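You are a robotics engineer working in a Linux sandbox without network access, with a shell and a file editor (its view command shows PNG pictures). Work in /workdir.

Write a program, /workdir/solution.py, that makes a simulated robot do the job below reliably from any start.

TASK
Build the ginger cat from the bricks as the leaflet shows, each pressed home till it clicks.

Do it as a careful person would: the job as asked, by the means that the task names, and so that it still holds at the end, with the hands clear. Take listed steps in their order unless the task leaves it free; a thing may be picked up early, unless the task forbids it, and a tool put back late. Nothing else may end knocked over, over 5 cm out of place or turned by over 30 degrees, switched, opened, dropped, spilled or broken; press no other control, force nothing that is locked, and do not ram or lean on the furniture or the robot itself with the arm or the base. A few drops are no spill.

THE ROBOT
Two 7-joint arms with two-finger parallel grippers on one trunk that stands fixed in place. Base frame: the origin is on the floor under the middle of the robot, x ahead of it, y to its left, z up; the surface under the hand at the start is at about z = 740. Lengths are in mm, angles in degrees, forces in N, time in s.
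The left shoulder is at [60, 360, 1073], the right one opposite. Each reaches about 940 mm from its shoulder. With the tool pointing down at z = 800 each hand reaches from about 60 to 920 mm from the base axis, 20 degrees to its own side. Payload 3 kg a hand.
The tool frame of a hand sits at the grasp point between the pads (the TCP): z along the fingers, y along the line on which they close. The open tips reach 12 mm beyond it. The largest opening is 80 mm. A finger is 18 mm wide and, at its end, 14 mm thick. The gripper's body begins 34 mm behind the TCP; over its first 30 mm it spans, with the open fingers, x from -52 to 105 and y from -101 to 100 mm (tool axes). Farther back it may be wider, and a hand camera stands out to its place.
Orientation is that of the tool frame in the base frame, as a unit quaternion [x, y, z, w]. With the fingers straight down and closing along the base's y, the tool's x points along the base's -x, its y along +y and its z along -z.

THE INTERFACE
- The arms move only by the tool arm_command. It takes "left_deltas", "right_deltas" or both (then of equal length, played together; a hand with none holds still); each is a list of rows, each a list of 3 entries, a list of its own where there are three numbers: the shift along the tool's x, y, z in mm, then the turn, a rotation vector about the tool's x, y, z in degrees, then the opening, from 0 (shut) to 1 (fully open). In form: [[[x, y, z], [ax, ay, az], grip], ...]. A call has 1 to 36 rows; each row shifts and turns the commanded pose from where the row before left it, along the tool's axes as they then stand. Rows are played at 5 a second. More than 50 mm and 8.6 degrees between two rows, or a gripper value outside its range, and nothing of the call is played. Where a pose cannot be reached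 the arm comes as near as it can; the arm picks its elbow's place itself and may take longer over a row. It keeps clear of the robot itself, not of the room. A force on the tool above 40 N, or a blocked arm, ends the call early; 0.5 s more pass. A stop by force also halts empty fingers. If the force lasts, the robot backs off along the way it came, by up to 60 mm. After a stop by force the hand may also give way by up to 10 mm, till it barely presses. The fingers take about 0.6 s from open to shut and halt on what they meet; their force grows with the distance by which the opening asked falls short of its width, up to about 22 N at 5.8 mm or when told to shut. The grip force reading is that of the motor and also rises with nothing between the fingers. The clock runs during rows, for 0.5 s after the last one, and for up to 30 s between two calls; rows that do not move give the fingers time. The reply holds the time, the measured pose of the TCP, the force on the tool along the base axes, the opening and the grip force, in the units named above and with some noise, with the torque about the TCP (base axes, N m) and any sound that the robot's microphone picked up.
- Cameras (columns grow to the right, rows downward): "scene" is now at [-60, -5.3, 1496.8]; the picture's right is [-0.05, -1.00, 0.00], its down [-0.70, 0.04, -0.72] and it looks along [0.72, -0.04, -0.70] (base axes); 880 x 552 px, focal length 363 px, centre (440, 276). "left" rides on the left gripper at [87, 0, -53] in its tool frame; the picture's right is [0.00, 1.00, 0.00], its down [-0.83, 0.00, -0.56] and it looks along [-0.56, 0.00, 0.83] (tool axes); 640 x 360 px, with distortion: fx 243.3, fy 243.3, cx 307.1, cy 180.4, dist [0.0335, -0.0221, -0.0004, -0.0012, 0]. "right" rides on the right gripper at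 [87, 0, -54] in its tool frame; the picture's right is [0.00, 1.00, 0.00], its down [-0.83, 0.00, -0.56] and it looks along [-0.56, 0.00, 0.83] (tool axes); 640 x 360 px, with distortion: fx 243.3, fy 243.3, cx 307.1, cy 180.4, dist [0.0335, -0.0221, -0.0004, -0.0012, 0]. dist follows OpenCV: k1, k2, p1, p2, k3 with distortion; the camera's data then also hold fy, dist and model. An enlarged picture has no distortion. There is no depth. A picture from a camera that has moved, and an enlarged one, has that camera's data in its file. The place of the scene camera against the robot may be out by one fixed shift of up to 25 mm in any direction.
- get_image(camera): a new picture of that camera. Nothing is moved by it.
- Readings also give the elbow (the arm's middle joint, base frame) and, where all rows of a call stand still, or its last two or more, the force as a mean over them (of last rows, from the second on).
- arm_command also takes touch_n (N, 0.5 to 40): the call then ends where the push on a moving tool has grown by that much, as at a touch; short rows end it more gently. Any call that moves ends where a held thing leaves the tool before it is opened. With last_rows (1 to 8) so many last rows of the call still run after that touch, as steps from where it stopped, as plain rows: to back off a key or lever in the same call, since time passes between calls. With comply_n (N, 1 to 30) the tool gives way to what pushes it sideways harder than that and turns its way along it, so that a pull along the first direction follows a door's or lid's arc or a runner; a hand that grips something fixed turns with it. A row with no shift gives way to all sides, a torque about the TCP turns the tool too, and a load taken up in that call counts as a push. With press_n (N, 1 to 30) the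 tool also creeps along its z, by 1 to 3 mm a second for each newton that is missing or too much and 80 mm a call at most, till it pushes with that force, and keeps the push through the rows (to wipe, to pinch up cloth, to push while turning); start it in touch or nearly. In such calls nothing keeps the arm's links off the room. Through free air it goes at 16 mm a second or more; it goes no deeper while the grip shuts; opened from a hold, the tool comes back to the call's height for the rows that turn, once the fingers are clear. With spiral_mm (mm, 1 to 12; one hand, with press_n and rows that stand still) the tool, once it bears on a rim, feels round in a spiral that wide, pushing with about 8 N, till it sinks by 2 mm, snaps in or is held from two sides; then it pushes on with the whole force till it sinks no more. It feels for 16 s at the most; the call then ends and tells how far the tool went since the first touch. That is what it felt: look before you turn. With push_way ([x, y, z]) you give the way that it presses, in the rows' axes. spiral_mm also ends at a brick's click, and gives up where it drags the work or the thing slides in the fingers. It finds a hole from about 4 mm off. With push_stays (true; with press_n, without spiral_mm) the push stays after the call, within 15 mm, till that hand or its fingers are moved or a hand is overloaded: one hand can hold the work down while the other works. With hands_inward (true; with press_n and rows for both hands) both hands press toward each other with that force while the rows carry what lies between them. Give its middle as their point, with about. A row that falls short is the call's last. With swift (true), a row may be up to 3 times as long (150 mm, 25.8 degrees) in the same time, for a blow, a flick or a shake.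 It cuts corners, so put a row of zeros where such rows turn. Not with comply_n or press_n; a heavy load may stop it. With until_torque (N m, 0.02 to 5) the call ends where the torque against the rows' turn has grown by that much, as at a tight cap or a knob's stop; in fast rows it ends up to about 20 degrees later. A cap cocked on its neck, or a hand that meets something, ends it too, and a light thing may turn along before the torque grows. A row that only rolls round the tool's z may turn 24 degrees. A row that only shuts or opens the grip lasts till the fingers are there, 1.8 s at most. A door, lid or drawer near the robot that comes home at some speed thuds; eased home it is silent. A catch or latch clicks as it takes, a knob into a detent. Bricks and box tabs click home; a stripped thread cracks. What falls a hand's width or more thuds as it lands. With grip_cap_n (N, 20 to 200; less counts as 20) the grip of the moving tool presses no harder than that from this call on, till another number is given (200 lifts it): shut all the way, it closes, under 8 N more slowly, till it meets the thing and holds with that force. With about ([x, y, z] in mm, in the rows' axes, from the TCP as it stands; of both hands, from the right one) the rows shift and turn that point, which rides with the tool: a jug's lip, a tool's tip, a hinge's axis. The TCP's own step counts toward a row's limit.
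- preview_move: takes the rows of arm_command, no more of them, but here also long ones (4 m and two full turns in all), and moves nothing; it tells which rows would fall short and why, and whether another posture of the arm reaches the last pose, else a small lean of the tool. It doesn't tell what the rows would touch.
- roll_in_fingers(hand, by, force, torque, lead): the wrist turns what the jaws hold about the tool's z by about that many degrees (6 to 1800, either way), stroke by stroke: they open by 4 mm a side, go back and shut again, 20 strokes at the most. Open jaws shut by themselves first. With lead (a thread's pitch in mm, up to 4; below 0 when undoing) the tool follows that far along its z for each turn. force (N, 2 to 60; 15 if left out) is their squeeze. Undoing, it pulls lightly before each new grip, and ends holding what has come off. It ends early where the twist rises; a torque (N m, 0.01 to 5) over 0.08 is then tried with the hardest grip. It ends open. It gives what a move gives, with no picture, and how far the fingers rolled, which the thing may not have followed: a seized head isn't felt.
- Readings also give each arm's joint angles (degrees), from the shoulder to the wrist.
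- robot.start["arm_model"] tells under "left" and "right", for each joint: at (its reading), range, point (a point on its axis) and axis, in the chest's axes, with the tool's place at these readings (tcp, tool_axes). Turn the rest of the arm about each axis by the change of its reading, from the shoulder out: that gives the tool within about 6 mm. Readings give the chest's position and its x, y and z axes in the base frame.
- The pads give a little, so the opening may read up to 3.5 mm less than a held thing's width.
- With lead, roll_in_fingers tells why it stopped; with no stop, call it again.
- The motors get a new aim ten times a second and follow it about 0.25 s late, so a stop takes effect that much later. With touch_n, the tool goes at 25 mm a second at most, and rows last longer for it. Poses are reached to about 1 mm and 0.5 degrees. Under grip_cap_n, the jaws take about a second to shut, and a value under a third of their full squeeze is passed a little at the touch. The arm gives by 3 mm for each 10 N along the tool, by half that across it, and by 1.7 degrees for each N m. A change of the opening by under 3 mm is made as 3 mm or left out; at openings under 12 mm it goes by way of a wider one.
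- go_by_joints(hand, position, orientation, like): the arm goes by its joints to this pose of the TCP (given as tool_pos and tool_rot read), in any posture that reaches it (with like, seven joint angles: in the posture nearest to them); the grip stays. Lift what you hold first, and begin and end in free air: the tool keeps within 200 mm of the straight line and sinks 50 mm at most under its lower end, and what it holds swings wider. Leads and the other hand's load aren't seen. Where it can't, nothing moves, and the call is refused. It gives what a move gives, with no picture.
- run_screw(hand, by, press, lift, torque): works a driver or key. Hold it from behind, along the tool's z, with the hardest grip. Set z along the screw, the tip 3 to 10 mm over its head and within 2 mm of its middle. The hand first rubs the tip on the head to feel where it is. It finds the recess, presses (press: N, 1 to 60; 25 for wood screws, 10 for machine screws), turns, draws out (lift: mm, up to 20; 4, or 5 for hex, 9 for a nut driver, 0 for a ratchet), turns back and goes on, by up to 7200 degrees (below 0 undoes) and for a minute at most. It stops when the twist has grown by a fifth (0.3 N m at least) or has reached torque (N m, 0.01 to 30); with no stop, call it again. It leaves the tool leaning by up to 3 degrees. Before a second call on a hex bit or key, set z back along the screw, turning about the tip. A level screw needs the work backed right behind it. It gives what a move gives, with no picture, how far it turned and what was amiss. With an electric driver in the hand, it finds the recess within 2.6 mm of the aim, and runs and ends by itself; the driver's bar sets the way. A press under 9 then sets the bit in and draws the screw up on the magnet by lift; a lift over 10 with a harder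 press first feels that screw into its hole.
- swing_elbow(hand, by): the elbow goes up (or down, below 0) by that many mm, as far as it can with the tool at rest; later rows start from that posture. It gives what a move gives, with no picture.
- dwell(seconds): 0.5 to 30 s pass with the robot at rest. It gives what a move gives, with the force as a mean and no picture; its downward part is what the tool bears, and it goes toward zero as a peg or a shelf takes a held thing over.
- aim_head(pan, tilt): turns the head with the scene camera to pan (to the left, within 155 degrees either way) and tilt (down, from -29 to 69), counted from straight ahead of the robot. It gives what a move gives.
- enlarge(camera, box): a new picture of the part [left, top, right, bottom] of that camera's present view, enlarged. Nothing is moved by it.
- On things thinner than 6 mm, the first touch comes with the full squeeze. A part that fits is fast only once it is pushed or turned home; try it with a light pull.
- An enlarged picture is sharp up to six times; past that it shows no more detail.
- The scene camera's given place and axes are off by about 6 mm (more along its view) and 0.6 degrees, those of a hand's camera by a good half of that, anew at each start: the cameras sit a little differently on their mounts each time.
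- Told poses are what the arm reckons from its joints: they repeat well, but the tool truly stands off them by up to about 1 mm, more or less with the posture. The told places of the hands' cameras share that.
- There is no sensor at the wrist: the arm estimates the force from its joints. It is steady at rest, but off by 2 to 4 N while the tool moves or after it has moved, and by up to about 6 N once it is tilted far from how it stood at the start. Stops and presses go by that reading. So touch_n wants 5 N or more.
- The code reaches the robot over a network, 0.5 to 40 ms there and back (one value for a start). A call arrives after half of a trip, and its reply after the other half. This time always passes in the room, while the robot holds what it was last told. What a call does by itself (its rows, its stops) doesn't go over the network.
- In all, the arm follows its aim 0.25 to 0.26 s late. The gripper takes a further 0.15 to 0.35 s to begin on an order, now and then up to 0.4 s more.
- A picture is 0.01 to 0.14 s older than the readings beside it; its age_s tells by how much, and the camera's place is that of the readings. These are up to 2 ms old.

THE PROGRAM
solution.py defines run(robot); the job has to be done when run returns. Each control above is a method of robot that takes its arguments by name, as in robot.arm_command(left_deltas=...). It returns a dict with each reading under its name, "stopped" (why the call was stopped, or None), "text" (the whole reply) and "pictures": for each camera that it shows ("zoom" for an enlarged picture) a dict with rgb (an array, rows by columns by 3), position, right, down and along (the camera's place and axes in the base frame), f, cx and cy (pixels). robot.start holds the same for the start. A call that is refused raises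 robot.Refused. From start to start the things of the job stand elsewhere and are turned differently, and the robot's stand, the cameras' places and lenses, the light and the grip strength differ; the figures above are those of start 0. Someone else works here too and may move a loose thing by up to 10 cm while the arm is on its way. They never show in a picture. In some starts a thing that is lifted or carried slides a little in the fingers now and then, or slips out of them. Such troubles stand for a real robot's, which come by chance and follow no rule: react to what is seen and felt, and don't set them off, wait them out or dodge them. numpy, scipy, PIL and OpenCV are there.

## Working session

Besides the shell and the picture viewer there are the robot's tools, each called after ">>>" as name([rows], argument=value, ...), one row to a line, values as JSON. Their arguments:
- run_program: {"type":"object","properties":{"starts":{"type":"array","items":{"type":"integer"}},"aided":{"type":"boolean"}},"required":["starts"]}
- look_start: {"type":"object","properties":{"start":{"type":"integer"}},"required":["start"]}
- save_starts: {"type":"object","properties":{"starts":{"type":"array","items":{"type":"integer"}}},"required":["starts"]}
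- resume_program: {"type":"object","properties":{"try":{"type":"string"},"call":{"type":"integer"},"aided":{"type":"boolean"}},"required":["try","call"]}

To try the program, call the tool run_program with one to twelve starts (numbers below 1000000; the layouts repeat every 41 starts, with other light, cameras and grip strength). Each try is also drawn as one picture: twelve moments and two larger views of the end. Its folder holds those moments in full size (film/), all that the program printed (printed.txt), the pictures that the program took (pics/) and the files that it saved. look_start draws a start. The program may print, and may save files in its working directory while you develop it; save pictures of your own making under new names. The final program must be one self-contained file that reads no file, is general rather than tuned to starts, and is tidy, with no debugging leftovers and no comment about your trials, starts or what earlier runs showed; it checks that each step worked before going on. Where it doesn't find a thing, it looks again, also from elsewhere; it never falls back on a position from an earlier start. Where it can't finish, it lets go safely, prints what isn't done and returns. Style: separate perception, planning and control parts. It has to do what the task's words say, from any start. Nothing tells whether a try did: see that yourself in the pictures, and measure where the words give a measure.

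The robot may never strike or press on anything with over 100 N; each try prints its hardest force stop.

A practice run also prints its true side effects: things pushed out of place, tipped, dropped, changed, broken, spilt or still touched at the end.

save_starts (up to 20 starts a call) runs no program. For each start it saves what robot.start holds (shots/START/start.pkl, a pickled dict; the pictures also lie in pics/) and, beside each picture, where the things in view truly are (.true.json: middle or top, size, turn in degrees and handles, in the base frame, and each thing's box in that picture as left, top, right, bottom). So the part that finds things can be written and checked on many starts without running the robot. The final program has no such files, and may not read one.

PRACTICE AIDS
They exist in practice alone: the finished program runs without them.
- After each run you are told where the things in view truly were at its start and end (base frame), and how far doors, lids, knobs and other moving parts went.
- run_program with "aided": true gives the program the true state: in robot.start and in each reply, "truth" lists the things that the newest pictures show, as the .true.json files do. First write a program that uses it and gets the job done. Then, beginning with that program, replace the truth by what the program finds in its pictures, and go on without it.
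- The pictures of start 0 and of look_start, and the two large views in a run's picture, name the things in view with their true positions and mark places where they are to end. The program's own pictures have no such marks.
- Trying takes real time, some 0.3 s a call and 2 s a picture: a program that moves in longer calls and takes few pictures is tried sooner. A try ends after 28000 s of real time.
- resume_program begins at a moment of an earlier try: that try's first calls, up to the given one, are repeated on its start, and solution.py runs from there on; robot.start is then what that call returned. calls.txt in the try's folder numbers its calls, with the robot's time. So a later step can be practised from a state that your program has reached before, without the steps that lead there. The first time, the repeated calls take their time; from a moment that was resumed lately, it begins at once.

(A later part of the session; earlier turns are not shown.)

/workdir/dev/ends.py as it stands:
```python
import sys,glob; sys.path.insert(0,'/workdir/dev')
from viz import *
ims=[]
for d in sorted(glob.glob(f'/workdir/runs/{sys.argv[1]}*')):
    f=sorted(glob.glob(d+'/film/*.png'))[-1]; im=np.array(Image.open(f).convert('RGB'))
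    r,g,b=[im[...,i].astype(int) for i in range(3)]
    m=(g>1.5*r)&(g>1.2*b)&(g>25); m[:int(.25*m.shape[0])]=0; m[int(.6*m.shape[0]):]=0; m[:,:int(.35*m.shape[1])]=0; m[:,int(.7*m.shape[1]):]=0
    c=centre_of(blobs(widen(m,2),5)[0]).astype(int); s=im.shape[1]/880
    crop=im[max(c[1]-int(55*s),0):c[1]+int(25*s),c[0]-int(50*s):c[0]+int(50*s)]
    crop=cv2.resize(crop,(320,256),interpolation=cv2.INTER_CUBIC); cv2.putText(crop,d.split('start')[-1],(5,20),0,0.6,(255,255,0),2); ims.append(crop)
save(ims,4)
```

View /tmp/m.png

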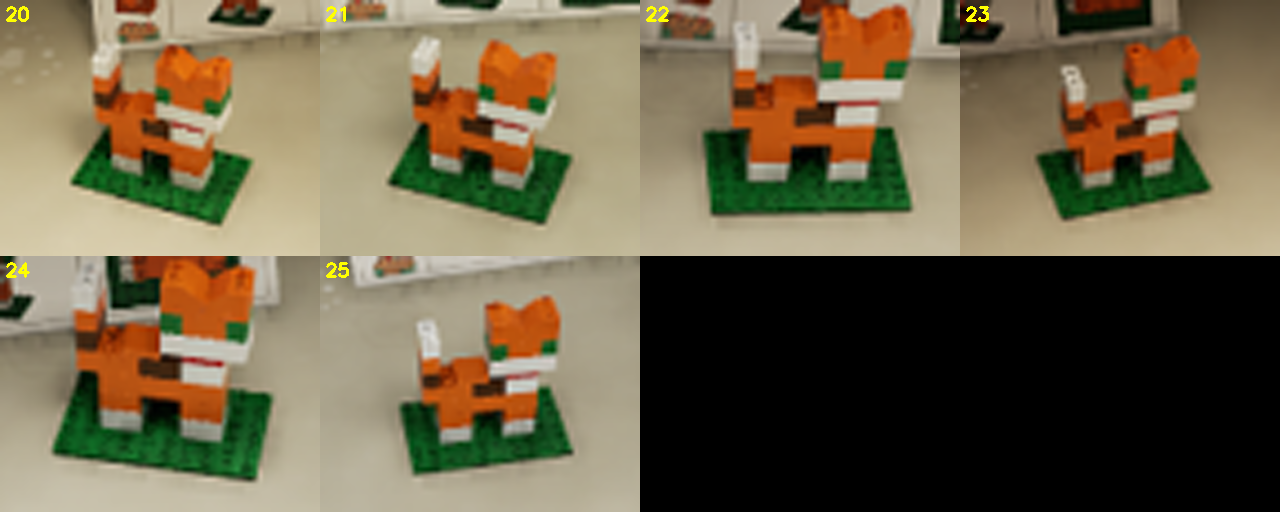

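>>> run_program(starts=[26,27,28,29,30,31], aided=false)

```text
start 26: the program ran to its end; ended at 536 s after 294 calls; force stops 0; side effects: none; picture: runs/030_start26/film.png
truly, at the start (base frame, mm): green base plate middle [721.0, -100.0, 745.0], turned -102.0 degrees; white two-by-two brick middle [729.0, -237.0, 752.0], turned 84.0 degrees; white two-by-two brick middle [784.0, -345.0, 752.0], turned -78.0 degrees; orange two-by-two brick middle [616.0, -477.0, 752.0], turned -57.0 degrees; orange two-by-two brick middle [882.0, 114.0, 752.0], turned -93.0 degrees; orange two-by-six brick middle [898.0, -276.0, 752.0], turned 63.0 degrees; orange two-by-three brick middle [862.0, 44.0, 752.0], turned -57.0 degrees; brown two-by-two brick middle [814.0, -280.0, 752.0], turned -51.0 degrees; white two-by-two brick middle [609.0, -305.0, 752.0], turned 81.0 degrees; orange two-by-two building tile middle [636.0, -354.0, 743.0], turned 92.0 degrees; red two-by-two building plate middle [689.0, -317.0, 745.0], turned -68.0 degrees; brown one-by-two brick middle [602.0, -252.0, 752.0], turned -85.0 degrees; white two-by-four brick middle [602.0, 61.0, 752.0], turned -92.0 degrees; orange one-by-two brick middle [691.0, 95.0, 752.0], turned -71.0 degrees; orange two-by-two brick middle [723.0, 209.0, 752.0], turned 117.0 degrees; green one-by-two brick middle [628.0, 130.0, 752.0], turned -73.0 degrees
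truly, at the end (base frame, mm): green base plate middle [797.0, -86.0, 745.0], turned -106.0 degrees; white two-by-two brick middle [662.0, -59.0, 752.0], turned 78.0 degrees; white two-by-two brick middle [663.0, -132.0, 752.0], turned -43.0 degrees; orange two-by-two brick middle [616.0, -477.0, 752.0], turned -57.0 degrees; orange two-by-two brick middle [602.0, -30.0, 752.0], turned -93.0 degrees; orange two-by-six brick middle [752.0, -224.0, 752.0], turned 63.0 degrees; orange two-by-three brick middle [722.0, 31.0, 752.0], turned -57.0 degrees; brown two-by-two brick middle [814.0, -280.0, 752.0], turned -51.0 degrees; white two-by-two brick middle [609.0, -305.0, 752.0], turned 81.0 degrees; orange two-by-two building tile middle [636.0, -354.0, 743.0], turned 92.0 degrees; red two-by-two building plate middle [689.0, -317.0, 745.0], turned -68.0 degrees; brown one-by-two brick middle [602.0, -252.0, 752.0], turned -85.0 degrees; white two-by-four brick middle [602.0, 61.0, 752.0], turned -92.0 degrees; orange one-by-two brick middle [691.0, 95.0, 752.0], turned -71.0 degrees; orange two-by-two brick middle [723.0, 209.0, 752.0], turned 117.0 degrees; green one-by-two brick middle [628.0, 130.0, 752.0], turned -73.0 degrees
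Not done: 20 pieces, from the white 2x2 brick of step 2 on.
Last trouble: the right arm was stopped: it fell short

start 27: the program ran to its end; ended at 964 s after 502 calls; force stops 0; side effects: none; picture: runs/030_start27/film.png
truly, at the start (base frame, mm): green base plate middle [735.0, -134.0, 745.0], turned -108.0 degrees; white two-by-two brick middle [853.0, -154.0, 752.0], turned 56.0 degrees; white two-by-two brick middle [610.0, -317.0, 752.0], turned -113.0 degrees; orange two-by-two brick middle [611.0, -451.0, 752.0], turned -67.0 degrees; orange two-by-two brick middle [733.0, 50.0, 752.0], turned -116.0 degrees; orange two-by-six brick middle [886.0, -250.0, 752.0], turned 86.0 degrees; orange two-by-three brick middle [800.0, -3.0, 752.0], turned -89.0 degrees; brown two-by-two brick middle [811.0, -290.0, 752.0], turned -107.0 degrees; white two-by-two brick middle [671.0, -341.0, 752.0], turned 75.0 degrees; orange two-by-two building tile middle [717.0, -421.0, 743.0], turned 81.0 degrees; red two-by-two building plate middle [727.0, -262.0, 745.0], turned -74.0 degrees; brown one-by-two brick middle [661.0, -286.0, 752.0], turned -119.0 degrees; white two-by-four brick middle [716.0, 190.0, 752.0], turned -63.0 degrees; orange one-by-two brick middle [625.0, 82.0, 752.0], turned -125.0 degrees; orange two-by-two brick middle [903.0, 126.0, 752.0], turned 101.0 degrees; green one-by-two brick middle [668.0, 49.0, 752.0], turned -100.0 degrees
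truly, at the end (base frame, mm): green base plate middle [722.0, -133.0, 745.0], turned -109.0 degrees; white two-by-two brick middle [712.0, -163.0, 816.0], turned -19.0 degrees; white two-by-two brick middle [712.0, -163.0, 758.0], turned -109.0 degrees; orange two-by-two brick middle [712.0, -163.0, 777.0], turned -19.0 degrees; orange two-by-two brick middle [733.0, -103.0, 777.0], turned -110.0 degrees; orange two-by-six brick middle [722.0, -133.0, 797.0], turned 71.0 degrees; orange two-by-three brick middle [736.0, -95.0, 816.0], turned -109.0 degrees; brown two-by-two brick middle [722.0, -133.0, 816.0], turned -109.0 degrees; white two-by-two brick middle [733.0, -103.0, 758.0], turned 70.0 degrees; orange two-by-two building tile middle [728.0, -118.0, 827.0], turned 70.0 degrees; red two-by-two building plate middle [711.0, -163.0, 829.0], turned -109.0 degrees; brown one-by-two brick middle [741.0, -80.0, 835.0], turned 160.0 degrees; white two-by-four brick middle [711.0, -163.0, 841.0], turned -109.0 degrees; orange one-by-two brick middle [741.0, -80.0, 854.0], turned 160.0 degrees; orange two-by-two brick middle [711.0, -164.0, 861.0], turned -19.0 degrees; green one-by-two brick middle [719.0, -141.0, 861.0], turned -19.0 degrees
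The cat is built.

start 28: the program ran to its end; ended at 958 s after 485 calls; force stops 0; side effects: none; picture: runs/030_start28/film.png
truly, at the start (base frame, mm): green base plate middle [715.0, -119.0, 745.0], turned -71.0 degrees; white two-by-two brick middle [712.0, -274.0, 752.0], turned 68.0 degrees; white two-by-two brick middle [726.0, -430.0, 752.0], turned -104.0 degrees; orange two-by-two brick middle [674.0, -491.0, 752.0], turned -96.0 degrees; orange two-by-two brick middle [786.0, 31.0, 752.0], turned -86.0 degrees; orange two-by-six brick middle [858.0, -330.0, 752.0], turned 73.0 degrees; orange two-by-three brick middle [728.0, 115.0, 752.0], turned -108.0 degrees; brown two-by-two brick middle [786.0, -266.0, 752.0], turned -65.0 degrees; white two-by-two brick middle [591.0, -295.0, 752.0], turned 92.0 degrees; orange two-by-two building tile middle [622.0, -419.0, 743.0], turned 49.0 degrees; red two-by-two building plate middle [773.0, -332.0, 745.0], turned -82.0 degrees; brown one-by-two brick middle [617.0, -191.0, 752.0], turned -102.0 degrees; white two-by-four brick middle [716.0, 192.0, 752.0], turned -83.0 degrees; orange one-by-two brick middle [583.0, 7.0, 752.0], turned -55.0 degrees; orange two-by-two brick middle [789.0, 106.0, 752.0], turned 120.0 degrees; green one-by-two brick middle [588.0, 128.0, 752.0], turned -104.0 degrees
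truly, at the end (base frame, mm): green base plate middle [704.0, -116.0, 745.0], turned -69.0 degrees; white two-by-two brick middle [693.0, -86.0, 758.0], turned 111.0 degrees; white two-by-two brick middle [716.0, -146.0, 816.0], turned -69.0 degrees; orange two-by-two brick middle [693.0, -86.0, 777.0], turned -69.0 degrees; orange two-by-two brick middle [716.0, -146.0, 777.0], turned -69.0 degrees; orange two-by-six brick middle [704.0, -116.0, 797.0], turned 111.0 degrees; orange two-by-three brick middle [690.0, -79.0, 816.0], turned -70.0 degrees; brown two-by-two brick middle [704.0, -116.0, 816.0], turned 21.0 degrees; white two-by-two brick middle [716.0, -146.0, 758.0], turned 111.0 degrees; orange two-by-two building tile middle [699.0, -101.0, 827.0], turned 111.0 degrees; red two-by-two building plate middle [716.0, -146.0, 829.0], turned -69.0 degrees; brown one-by-two brick middle [685.0, -64.0, 835.0], turned 20.0 degrees; white two-by-four brick middle [716.0, -146.0, 841.0], turned -69.0 degrees; orange one-by-two brick middle [685.0, -64.0, 854.0], turned 20.0 degrees; orange two-by-two brick middle [716.0, -146.0, 861.0], turned -159.0 degrees; green one-by-two brick middle [707.0, -124.0, 861.0], turned 21.0 degrees
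The cat is built.

start 29: the program ran to its end; ended at 847 s after 451 calls; force stops 0; side effects: none; picture: runs/030_start29/film.png
truly, at the start (base frame, mm): green base plate middle [746.0, -78.0, 745.0], turned -105.0 degrees; white two-by-two brick middle [641.0, -201.0, 752.0], turned 85.0 degrees; white two-by-two brick middle [740.0, -421.0, 752.0], turned -90.0 degrees; orange two-by-two brick middle [590.0, -351.0, 752.0], turned -112.0 degrees; orange two-by-two brick middle [777.0, 78.0, 752.0], turned -99.0 degrees; orange two-by-six brick middle [809.0, -368.0, 752.0], turned 100.0 degrees; orange two-by-three brick middle [618.0, -26.0, 752.0], turned -78.0 degrees; brown two-by-two brick middle [707.0, -226.0, 752.0], turned -85.0 degrees; white two-by-two brick middle [756.0, -279.0, 752.0], turned 81.0 degrees; orange two-by-two building tile middle [650.0, -378.0, 743.0], turned 116.0 degrees; red two-by-two building plate middle [783.0, -219.0, 745.0], turned -59.0 degrees; brown one-by-two brick middle [577.0, -155.0, 752.0], turned -111.0 degrees; white two-by-four brick middle [846.0, 92.0, 752.0], turned -80.0 degrees; orange one-by-two brick middle [652.0, 67.0, 752.0], turned -106.0 degrees; orange two-by-two brick middle [724.0, 142.0, 752.0], turned 130.0 degrees; green one-by-two brick middle [600.0, 74.0, 752.0], turned -82.0 degrees
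truly, at the end (base frame, mm): green base plate middle [736.0, -75.0, 745.0], turned -106.0 degrees; white two-by-two brick middle [745.0, -44.0, 758.0], turned 74.0 degrees; white two-by-two brick middle [727.0, -106.0, 816.0], turned -106.0 degrees; orange two-by-two brick middle [745.0, -44.0, 777.0], turned -106.0 degrees; orange two-by-two brick middle [727.0, -106.0, 777.0], turned -16.0 degrees; orange two-by-six brick middle [736.0, -75.0, 797.0], turned 74.0 degrees; orange two-by-three brick middle [747.0, -37.0, 816.0], turned -106.0 degrees; brown two-by-two brick middle [736.0, -75.0, 816.0], turned -106.0 degrees; white two-by-two brick middle [727.0, -106.0, 758.0], turned 74.0 degrees; orange two-by-two building tile middle [741.0, -60.0, 826.0], turned 164.0 degrees; red two-by-two building plate middle [727.0, -106.0, 829.0], turned -106.0 degrees; brown one-by-two brick middle [752.0, -21.0, 835.0], turned -16.0 degrees; white two-by-four brick middle [727.0, -106.0, 841.0], turned 74.0 degrees; orange one-by-two brick middle [752.0, -21.0, 854.0], turned -16.0 degrees; orange two-by-two brick middle [727.0, -106.0, 861.0], turned 164.0 degrees; green one-by-two brick middle [734.0, -83.0, 861.0], turned -16.0 degrees
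The cat is built.

start 30: the program ran to its end; ended at 890 s after 478 calls; force stops 0; side effects: none; picture: runs/030_start30/film.png
truly, at the start (base frame, mm): green base plate middle [765.0, -110.0, 745.0], turned -96.0 degrees; white two-by-two brick middle [605.0, -156.0, 752.0], turned 123.0 degrees; white two-by-two brick middle [589.0, -373.0, 752.0], turned -68.0 degrees; orange two-by-two brick middle [578.0, -473.0, 752.0], turned -94.0 degrees; orange two-by-two brick middle [814.0, 35.0, 752.0], turned -98.0 degrees; orange two-by-six brick middle [840.0, -349.0, 752.0], turned 96.0 degrees; orange two-by-three brick middle [645.0, -34.0, 752.0], turned -60.0 degrees; brown two-by-two brick middle [695.0, -233.0, 752.0], turned -79.0 degrees; white two-by-two brick middle [749.0, -236.0, 752.0], turned 82.0 degrees; orange two-by-two building tile middle [732.0, -295.0, 743.0], turned 63.0 degrees; red two-by-two building plate middle [663.0, -302.0, 745.0], turned -72.0 degrees; brown one-by-two brick middle [606.0, -240.0, 752.0], turned -73.0 degrees; white two-by-four brick middle [710.0, 175.0, 752.0], turned -79.0 degrees; orange one-by-two brick middle [680.0, 43.0, 752.0], turned -75.0 degrees; orange two-by-two brick middle [888.0, 170.0, 752.0], turned 95.0 degrees; green one-by-two brick middle [616.0, 79.0, 752.0], turned -116.0 degrees
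truly, at the end (base frame, mm): green base plate middle [748.0, -110.0, 745.0], turned -93.0 degrees; white two-by-two brick middle [746.0, -142.0, 758.0], turned 177.0 degrees; white two-by-two brick middle [746.0, -142.0, 816.0], turned -93.0 degrees; orange two-by-two brick middle [746.0, -142.0, 777.0], turned -93.0 degrees; orange two-by-two brick middle [749.0, -78.0, 777.0], turned -93.0 degrees; orange two-by-six brick middle [748.0, -110.0, 797.0], turned 87.0 degrees; orange two-by-three brick middle [750.0, -70.0, 816.0], turned -93.0 degrees; brown two-by-two brick middle [748.0, -110.0, 816.0], turned -93.0 degrees; white two-by-two brick middle [749.0, -78.0, 758.0], turned 177.0 degrees; orange two-by-two building tile middle [749.0, -94.0, 826.0], turned 87.0 degrees; red two-by-two building plate middle [746.0, -142.0, 829.0], turned -3.0 degrees; brown one-by-two brick middle [751.0, -54.0, 835.0], turned -3.0 degrees; white two-by-four brick middle [746.0, -142.0, 841.0], turned -93.0 degrees; orange one-by-two brick middle [751.0, -54.0, 854.0], turned -3.0 degrees; orange two-by-two brick middle [746.0, -142.0, 861.0], turned 87.0 degrees; green one-by-two brick middle [747.0, -118.0, 861.0], turned 177.0 degrees
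The cat is built.

start 31: the program ran to its end; ended at 940 s after 484 calls; force stops 0; side effects: none; picture: runs/030_start31/film.png
truly, at the start (base frame, mm): green base plate middle [738.0, -143.0, 745.0], turned -80.0 degrees; white two-by-two brick middle [702.0, -274.0, 752.0], turned 109.0 degrees; white two-by-two brick middle [781.0, -339.0, 752.0], turned -81.0 degrees; orange two-by-two brick middle [675.0, -451.0, 752.0], turned -118.0 degrees; orange two-by-two brick middle [768.0, 106.0, 752.0], turned -95.0 degrees; orange two-by-six brick middle [853.0, -337.0, 752.0], turned 104.0 degrees; orange two-by-three brick middle [752.0, 0.0, 752.0], turned -91.0 degrees; brown two-by-two brick middle [758.0, -262.0, 752.0], turned -85.0 degrees; white two-by-two brick middle [649.0, -332.0, 752.0], turned 77.0 degrees; orange two-by-two building tile middle [588.0, -394.0, 743.0], turned 48.0 degrees; red two-by-two building plate middle [724.0, -328.0, 745.0], turned -90.0 degrees; brown one-by-two brick middle [614.0, -223.0, 752.0], turned -62.0 degrees; white two-by-four brick middle [591.0, 105.0, 752.0], turned -91.0 degrees; orange one-by-two brick middle [643.0, 82.0, 752.0], turned -69.0 degrees; orange two-by-two brick middle [705.0, 196.0, 752.0], turned 68.0 degrees; green one-by-two brick middle [756.0, 167.0, 752.0], turned -68.0 degrees
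truly, at the end (base frame, mm): green base plate middle [722.0, -143.0, 745.0], turned -80.0 degrees; white two-by-two brick middle [716.0, -111.0, 758.0], turned 100.0 degrees; white two-by-two brick middle [728.0, -174.0, 758.0], turned 10.0 degrees; orange two-by-two brick middle [716.0, -111.0, 777.0], turned -80.0 degrees; orange two-by-two brick middle [728.0, -174.0, 777.0], turned -80.0 degrees; orange two-by-six brick middle [722.0, -143.0, 797.0], turned 100.0 degrees; orange two-by-three brick middle [715.0, -104.0, 816.0], turned -80.0 degrees; brown two-by-two brick middle [722.0, -143.0, 816.0], turned -80.0 degrees; white two-by-two brick middle [728.0, -174.0, 816.0], turned 100.0 degrees; orange two-by-two building tile middle [719.0, -127.0, 826.0], turned 100.0 degrees; red two-by-two building plate middle [728.0, -174.0, 829.0], turned -80.0 degrees; brown one-by-two brick middle [712.0, -88.0, 835.0], turned 10.0 degrees; white two-by-four brick middle [728.0, -174.0, 841.0], turned -80.0 degrees; orange one-by-two brick middle [712.0, -88.0, 854.0], turned 10.0 degrees; orange two-by-two brick middle [728.0, -175.0, 861.0], turned 100.0 degrees; green one-by-two brick middle [732.0, -198.0, 860.0], turned 10.0 degrees
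The cat is built.
```

```bash
cd /workdir; python3 dev/ends.py 030; sed -n 1,90p runs/030_start26/calls.txt | tr '\n' ';'; cat dev/tail.py
```

```text
1 2.8 s arm_command;2 5.7 s arm_command;3 5.7 s enlarge;4 11.9 s arm_command;5 12.0 s enlarge;6 12.6 s preview_move;7 14.3 s arm_command;8 14.3 s enlarge;9 17.9 s arm_command;10 17.9 s enlarge;11 18.5 s preview_move;12 23.6 s arm_command;13 23.6 s enlarge;14 27.3 s arm_command;15 27.3 s enlarge;16 32.7 s arm_command;17 36.5 s arm_command;18 36.5 s enlarge;19 39.3 s arm_command;20 39.4 s enlarge;21 42.5 s arm_command;22 42.5 s enlarge;23 46.6 s arm_command;24 46.6 s enlarge;25 47.5 s enlarge;26 49.3 s enlarge;27 51.5 s enlarge;28 53.4 s enlarge;29 55.9 s enlarge;30 58.4 s enlarge;31 60.4 s enlarge;32 62.8 s preview_move;33 69.9 s arm_command;34 69.9 s enlarge;35 71.1 s preview_move;36 77.8 s arm_command;37 80.4 s arm_command;38 82.5 s arm_command;39 84.6 s arm_command;40 85.9 s swing_elbow;41 89.7 s arm_command;42 93.6 s arm_command;43 93.6 s enlarge;44 95.1 s preview_move;45 101.6 s arm_command;46 101.6 s enlarge;47 102.0 s preview_move;48 103.2 s arm_command;49 105.7 s arm_command;50 107.2 s arm_command;51 107.2 s preview_move;52 109.6 s arm_command;53 111.9 s arm_command;54 113.4 s arm_command;55 115.2 s arm_command;56 120.3 s arm_command;57 120.4 s enlarge;58 121.7 s arm_command;59 124.2 s arm_command;60 125.8 s arm_command;61 128.5 s arm_command;62 128.5 s enlarge;63 128.7 s enlarge;64 130.2 s arm_command;65 131.7 s arm_command;66 134.0 s arm_command;67 135.4 s arm_command;68 137.1 s arm_command;69 139.4 s arm_command;70 139.4 s enlarge;71 143.9 s arm_command;72 143.9 s enlarge;73 144.7 s enlarge;74 146.5 s enlarge;75 148.4 s enlarge;76 150.4 s enlarge;77 153.3 s enlarge;78 155.9 s enlarge;79 157.8 s enlarge;80 163.5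 s arm_command;81 163.5 s enlarge;82 164.9 s enlarge;83 172.0 s arm_command;84 172.1 s preview_move;85 178.4 s arm_command;86 178.4 s enlarge;87 178.8 s preview_move;88 180.0 s arm_command;89 182.5 s arm_command;90 184.2 s arm_command;

# ---- development logging (not in the final program)
import time as _time, pickle as _pickle, traceback as _tb, os as _os
np.set_printoptions(precision=2, suppress=True, linewidth=220)
_LOG = []
_N = [0]
def log(*a):
    with open('log.txt', 'a') as f:
        print('[%d]' % _N[0], *a, file=f)
class _Spy:
    def __init__(s, robot):
        s._r = robot; s.start = robot.start; s.Refused = robot.Refused; s.last = robot.start
    def __getattr__(s, name):
        fn = getattr(s._r, name)
        def call(**kw):
            try: r = fn(**kw)
            except s.Refused as e:
                log('REFUSED', name, e); raise
            _N[0] += 1; s.last = r
            if name == 'arm_command':
                h = 'left' if 'left_deltas' in kw else 'right'
                T = shift(*r[h + '_tool_pos']); T[:3, :3] = Rotation.from_quat(r[h + '_tool_rot']).as_matrix()
                log('   cmd', h[0], len(kw[h + '_deltas']), 't%.0f' % r['clock'], tool_numbers(T, h), 'F', r.get(h + '_mean force', r[h + '_force']), 'o', r[h + '_opening'], r[h + '_grip_force'],
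                    {k: v for k, v in kw.items() if 'deltas' not in k} or '', r.get('stopped') or '', r.get('heard') or '', 'J', [round(x) for x in r[h + '_joint angles']])
            elif name in ('swing_elbow', 'go_by_joints'):
                h = kw['hand']; log('   ', name, h, 't%.0f' % r['clock'], r[h + '_tool_pos'], 'elbow', r[h + '_elbow'], r.get('stopped') or '', 'J', [round(x) for x in r[h + '_joint angles']])
            return r
        return call
def _fmt(x):
    if isinstance(x, np.ndarray) and x.shape == (4, 4): return str(np.r_[x[:3, 3], yaw_of(x), x[2, :2] * 57.3])
    if isinstance(x, Piece): return '<%s %s %.2f>' % (x.kind, _fmt(x.pose), x.support)
    if isinstance(x, Fit): return '<fit %s sup %.2f shown %.2f>' % (_fmt(x.pose), x.support, x.shown)
    if isinstance(x, Step): return 'step%d %s' % (STEPS.index(x), x.kind)
    if isinstance(x, Grasp): return '<grasp %s %s open %s cost %.1f>' % (x.side, tool_numbers(x.tool, x.side), x.opening, x.cost)
    if isinstance(x, Move): return '<%s %s %s end %s>' % (x.action, _fmt(x.piece), _fmt(x.grasp), None if x.end is None else tool_numbers(x.end, x.grasp.side))
    if isinstance(x, (list, tuple)): return '[' + ', '.join(map(_fmt, x)) + ']'
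    if isinstance(x, View): return 'view'
    return str(x)
def _trace(cls, *names, result=False):
    for name in names:
        def make(fn, name):
            def w(self, *a, **k):
                if not result: log(name, *map(_fmt, a))
                r = fn(self, *a, **k)
                if result: log(' ', name, '->', _fmt(r))
                return r
            return w
        if hasattr(cls, name): setattr(cls, name, make(getattr(cls, name), name))
_trace(Builder, 'add', 'carry', 'set_down', 'push', 'seek', 'recover', 'empty_hand', 'press_on_top', 'seat', 'mend')
_trace(Sight, 'off_seat', result=True)
_trace(Sight, 'look_at_piece', 'stands_proud', 'read_stray', result=True)
_trace(Arm, 'press', 'reaches', result=True)
_read_hold = Sight.read_hold
def _rh(view, kind, hold):
    r = _read_hold(view, kind, hold); log('  read_hold', 'slid', to_vector(inverse(hold) @ r.pose), 'sup %.2f shown %.2f' % (r.support, r.shown)); return r
Sight.read_hold = staticmethod(_rh)
_follow = Sight.follow_base
def _fb(self, name):
    b = self.table.base; _follow(self, name); log('  follow_base', name, to_vector(inverse(b) @ self.table.base))
Sight.follow_base = _fb
_seat = Sight.look_at_seat
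def _look_at_seat(self, step, hold):
    b = self.table.base
    hold = _seat(self, step, hold)
    with open('seats.pkl', 'ab') as f: _pickle.dump(dict(n=_N[0], step=STEPS.index(step), hold=hold, base=self.table.base), f)
    log('  seat hold', _fmt(hold), 'base moved', to_vector(inverse(b) @ self.table.base), 'rel', to_vector(inverse(self.table.base @ step.seat) @ self.arms['right'].pose @ hold))
    return hold
Sight.look_at_seat = _look_at_seat
_solve = solve_camera
def solve_camera(*a):
    r = _solve(*a); log('  camera', len(a[0]), to_vector(r[0]), _fmt(r[1]), '%.2f' % r[2]); return r
_survey = Sight.survey
def _surv(self):
    _survey(self); log('survey', len(self.table.pieces), 'leaflet', _fmt(self.table.leaflet), '\n    ' + '\n    '.join(map(_fmt, self.table.pieces)))
Sight.survey = _surv
_enl = Sight.enlarge
def _enlarge(self, name, pixels):
    v = _enl(self, name, pixels)
    with open('views.pkl', 'ab') as f:
        _pickle.dump(dict(n=_N[0], name=name, corr=self.corrections[name], tool=v.tool, gap=self.arms[name].gap if name in self.arms else 0, base=self.table.base, built=self.table.built,
                          leaflet=self.table.leaflet, pieces=[(KINDS.index(p.kind), p.pose) for p in self.table.pieces]), f)
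    return v
Sight.enlarge = _enlarge
_Trouble_init = Trouble.__init__
def _ti(self, *a):
    _Trouble_init(self, *a); log('TROUBLE', *a)
Trouble.__init__ = _ti
import io as _io, base64 as _b64, zlib as _zlib
class _P(_pickle.Pickler):
    def persistent_id(s, o):
        if isinstance(o, _Spy): return 'robot'
        if isinstance(o, type) and o.__name__ == 'Refused': return 'Refused'
        if isinstance(o, type) and globals().get(o.__name__) is o and o.__name__ not in ('Rotation', 'ConvexHull'): return o.__name__
def checkpoint(builder, label, **extra):
    b = _io.BytesIO(); _P(b).dump((builder, extra))
    with open('states.pkl', 'ab') as f: _pickle.dump((_N[0], label, _zlib.compress(b.getvalue())), f)
    log('CHECKPOINT', label)
def _restore(blob, robot):
    class U(_pickle.Unpickler):
        def persistent_load(s, i): return robot if i == 'robot' else robot.Refused if i == 'Refused' else globals()[i]
    return U(_io.BytesIO(_zlib.decompress(blob))).load()
_advance = Builder.advance
def _adv(self):
    checkpoint(self, 'advance %d' % self.table.built); return _advance(self)
Builder.advance = _adv
_STATE = None
def _entry(builder, **extra):
    t = builder.build(); builder.finish(); print('built', builder.table.built, builder.doubts, t)
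_run = run
def run(robot):
    try:
        if _STATE:
            _N[0] = _STATE[0]; builder, extra = _restore(_b64.b64decode(_STATE[1]), _Spy(robot)); _entry(builder, **extra)
        else: _run(_Spy(robot))
    except Exception as e:
        log(_tb.format_exc()); print('EXC', repr(e))
_play = Arm.play
def _pl(self, poses, **o):
    r = _play(self, poses, **o); e = to_vector(inverse(poses[-1]) @ self.pose)
    log('      err', self.pose[:3, 3] - poses[-1][:3, 3], e[3:]); return r
Arm.play = _pl
_binit = Builder.__init__
def _bi(self, robot):
    _binit(self, robot); self.errors = Trouble, robot.Refused
Builder.__init__ = _bi
```

View /tmp/m.png

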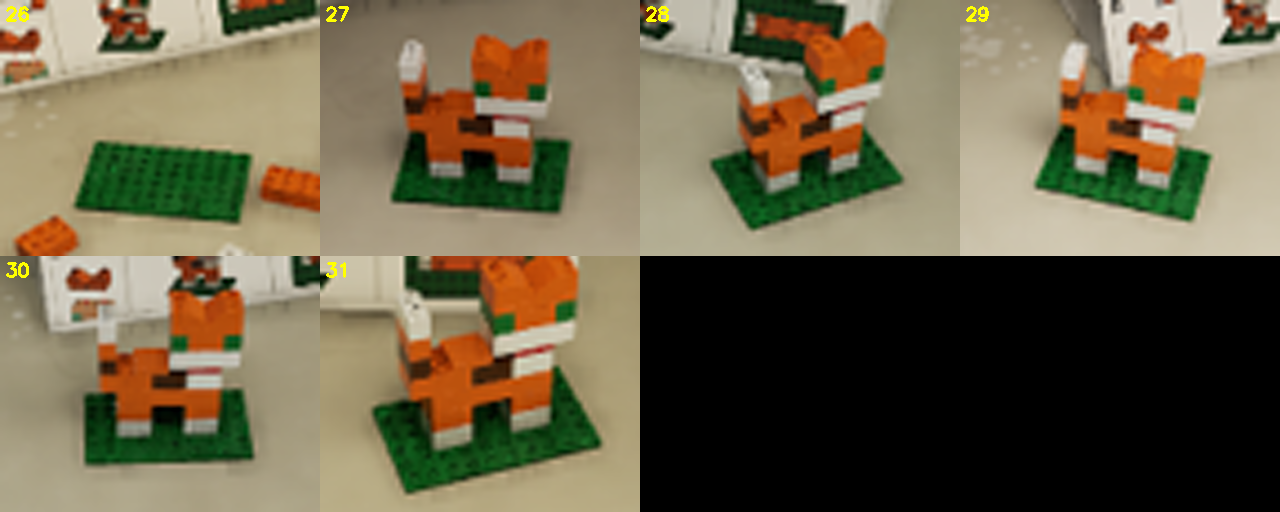

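View /workdir/runs/030_start26/film.png

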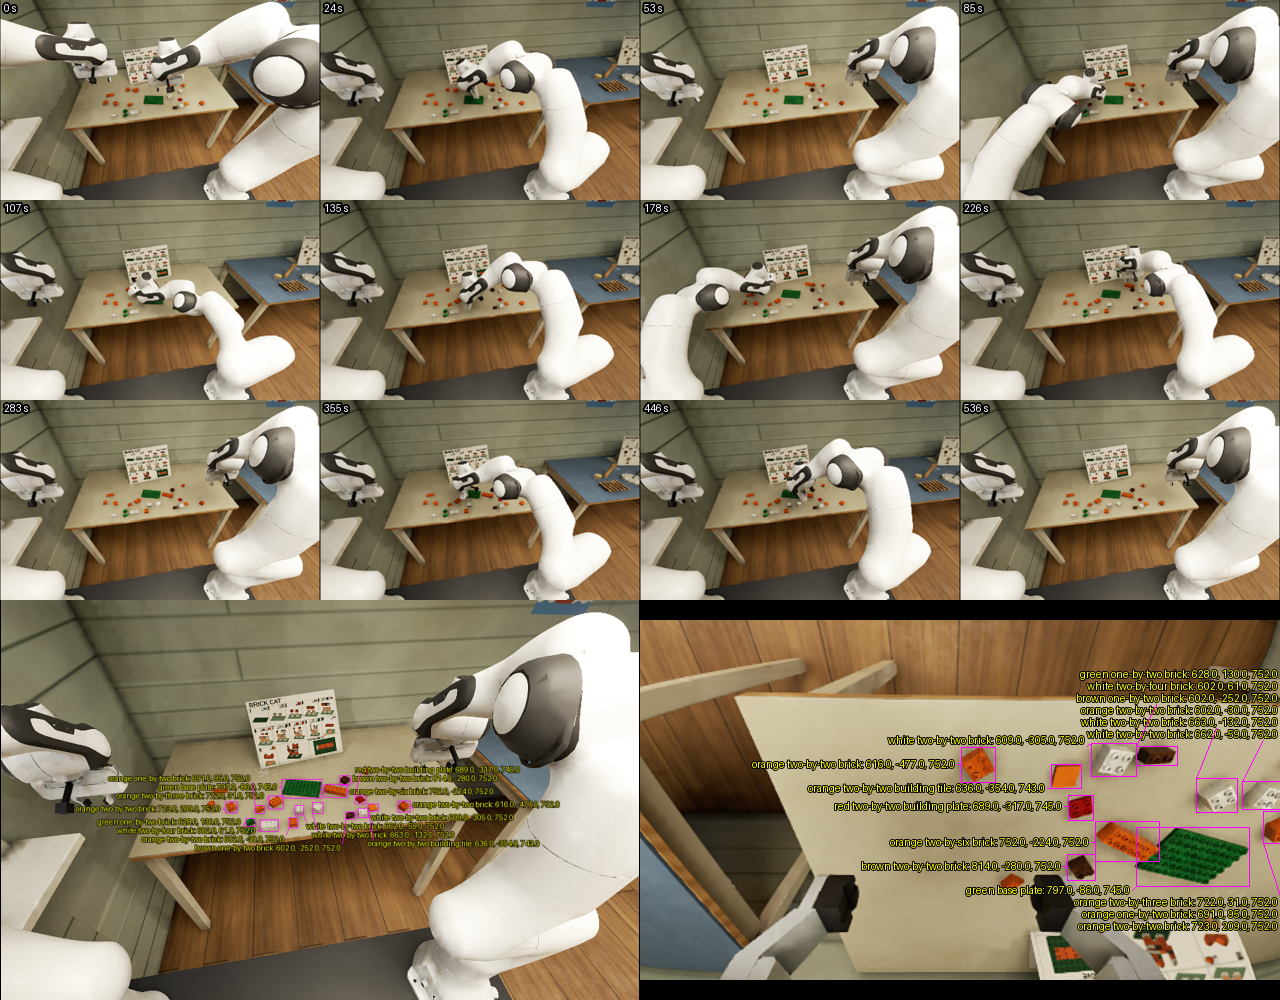

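```bash
cd /workdir && cat dev/show.py; cat dev/state.py; ls dev; grep -h "follow_base" runs/02[5-8]*/log.txt | awk '{gsub(/[\[\]]/,""); if (($4*$4+$5*$5)>100) print}' | head; ls runs/030_start26/pics | tr '\n' ' ' | cut -c1-900
```

```text
import sys; sys.path.insert(0,'/workdir/dev')
from viz import *
V=views(sys.argv[1]); ims=[]
for n in sys.argv[2:]:
    im=getview(V[int(n)]).rgb.astype(np.uint8); im=cv2.resize(im,(427,240),interpolation=cv2.INTER_AREA)
    cv2.putText(im,n,(5,20),0,0.6,(255,255,0),2); ims.append(im)
save(ims,3)
#!/usr/bin/env python3
import sys,pickle,glob,base64
d=glob.glob(f'/workdir/runs/{sys.argv[1]}*')[0]; S=[]
with open(d+'/states.pkl','rb') as f:
    while True:
        try: S.append(pickle.load(f))
        except EOFError: break
if len(sys.argv)<3: print(d,[(n,l) for n,l,_ in S])
else:
    n,l,b=[s for s in S if str(s[0])==sys.argv[2] or s[1]==sys.argv[2]][0]
    open('/workdir/dev/S.py','w').write(f'\n_STATE = ({n}, {base64.b64encode(b)!r})\n'); print(d.split('/')[-1],n,l)
S.py
__pycache__
base.py
brief.sh
build.sh
chk.sh
ends.py
err.py
lib.py
mklay.py
mont.py
pieces.py
rnd.py
seats.py
seatview.py
show.py
sim.py
state.py
sum.sh
t1.py
t10.py
t11.py
t12.py
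t13.py
t14.py
t15.py
t16.py
t17.py
t18.py
t19.py
t2.py
t20.py
t21.py
t22.py
t23.py
t24.py
t25.py
t26.py
t27.py
t28.py
t29.py
t3.py
t4.py
t5.py
t6.py
t7.py
t8.py
t9.py
tail.py
top.py
viz.py
x1.py
x10.py
x2.py
x3.py
x4.py
x5.py
x6.py
x7.py
x8.py
x9.py
63   follow_base right 56.59 19.7  -0.28  0.    0.    0.06
000_left.json 000_left.png 000_right.json 000_right.png 000_scene.json 000_scene.png 004_zoom.json 004_zoom.png 007_zoom.json 007_zoom.png 010_zoom.json 010_zoom.png 013_zoom.json 013_zoom.png 017_zoom.json 017_zoom.png 019_zoom.json 019_zoom.png 023_zoom.json 023_zoom.png 026_zoom.json 026_zoom.png 028_zoom.json 028_zoom.png 031_zoom.json 031_zoom.png 032_zoom.json 032_zoom.png 033_zoom.json 033_zoom.png 034_zoom.json 034_zoom.png 035_zoom.json 035_zoom.png 037_zoom.json 037_zoom.png 038_zoom.json 038_zoom.png 040_zoom.json 040_zoom.png 044_zoom.json 044_zoom.png 056_zoom.json 056_zoom.png 061_zoom.json 061_zoom.png 075_zoom.json 075_zoom.png 081_zoom.json 081_zoom.png 082_zoom.json 082_zoom.png 090_zoom.json 090_zoom.png 093_zoom.json 093_zoom.png 094_zoom.json 094_zoom.png 095_zoom.json 095_zoom.png 096_zoom.json 096_zoom.png 097_zoom.json 097_zoom.png 098_zoom.json 098_zoom.png 100_z
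```

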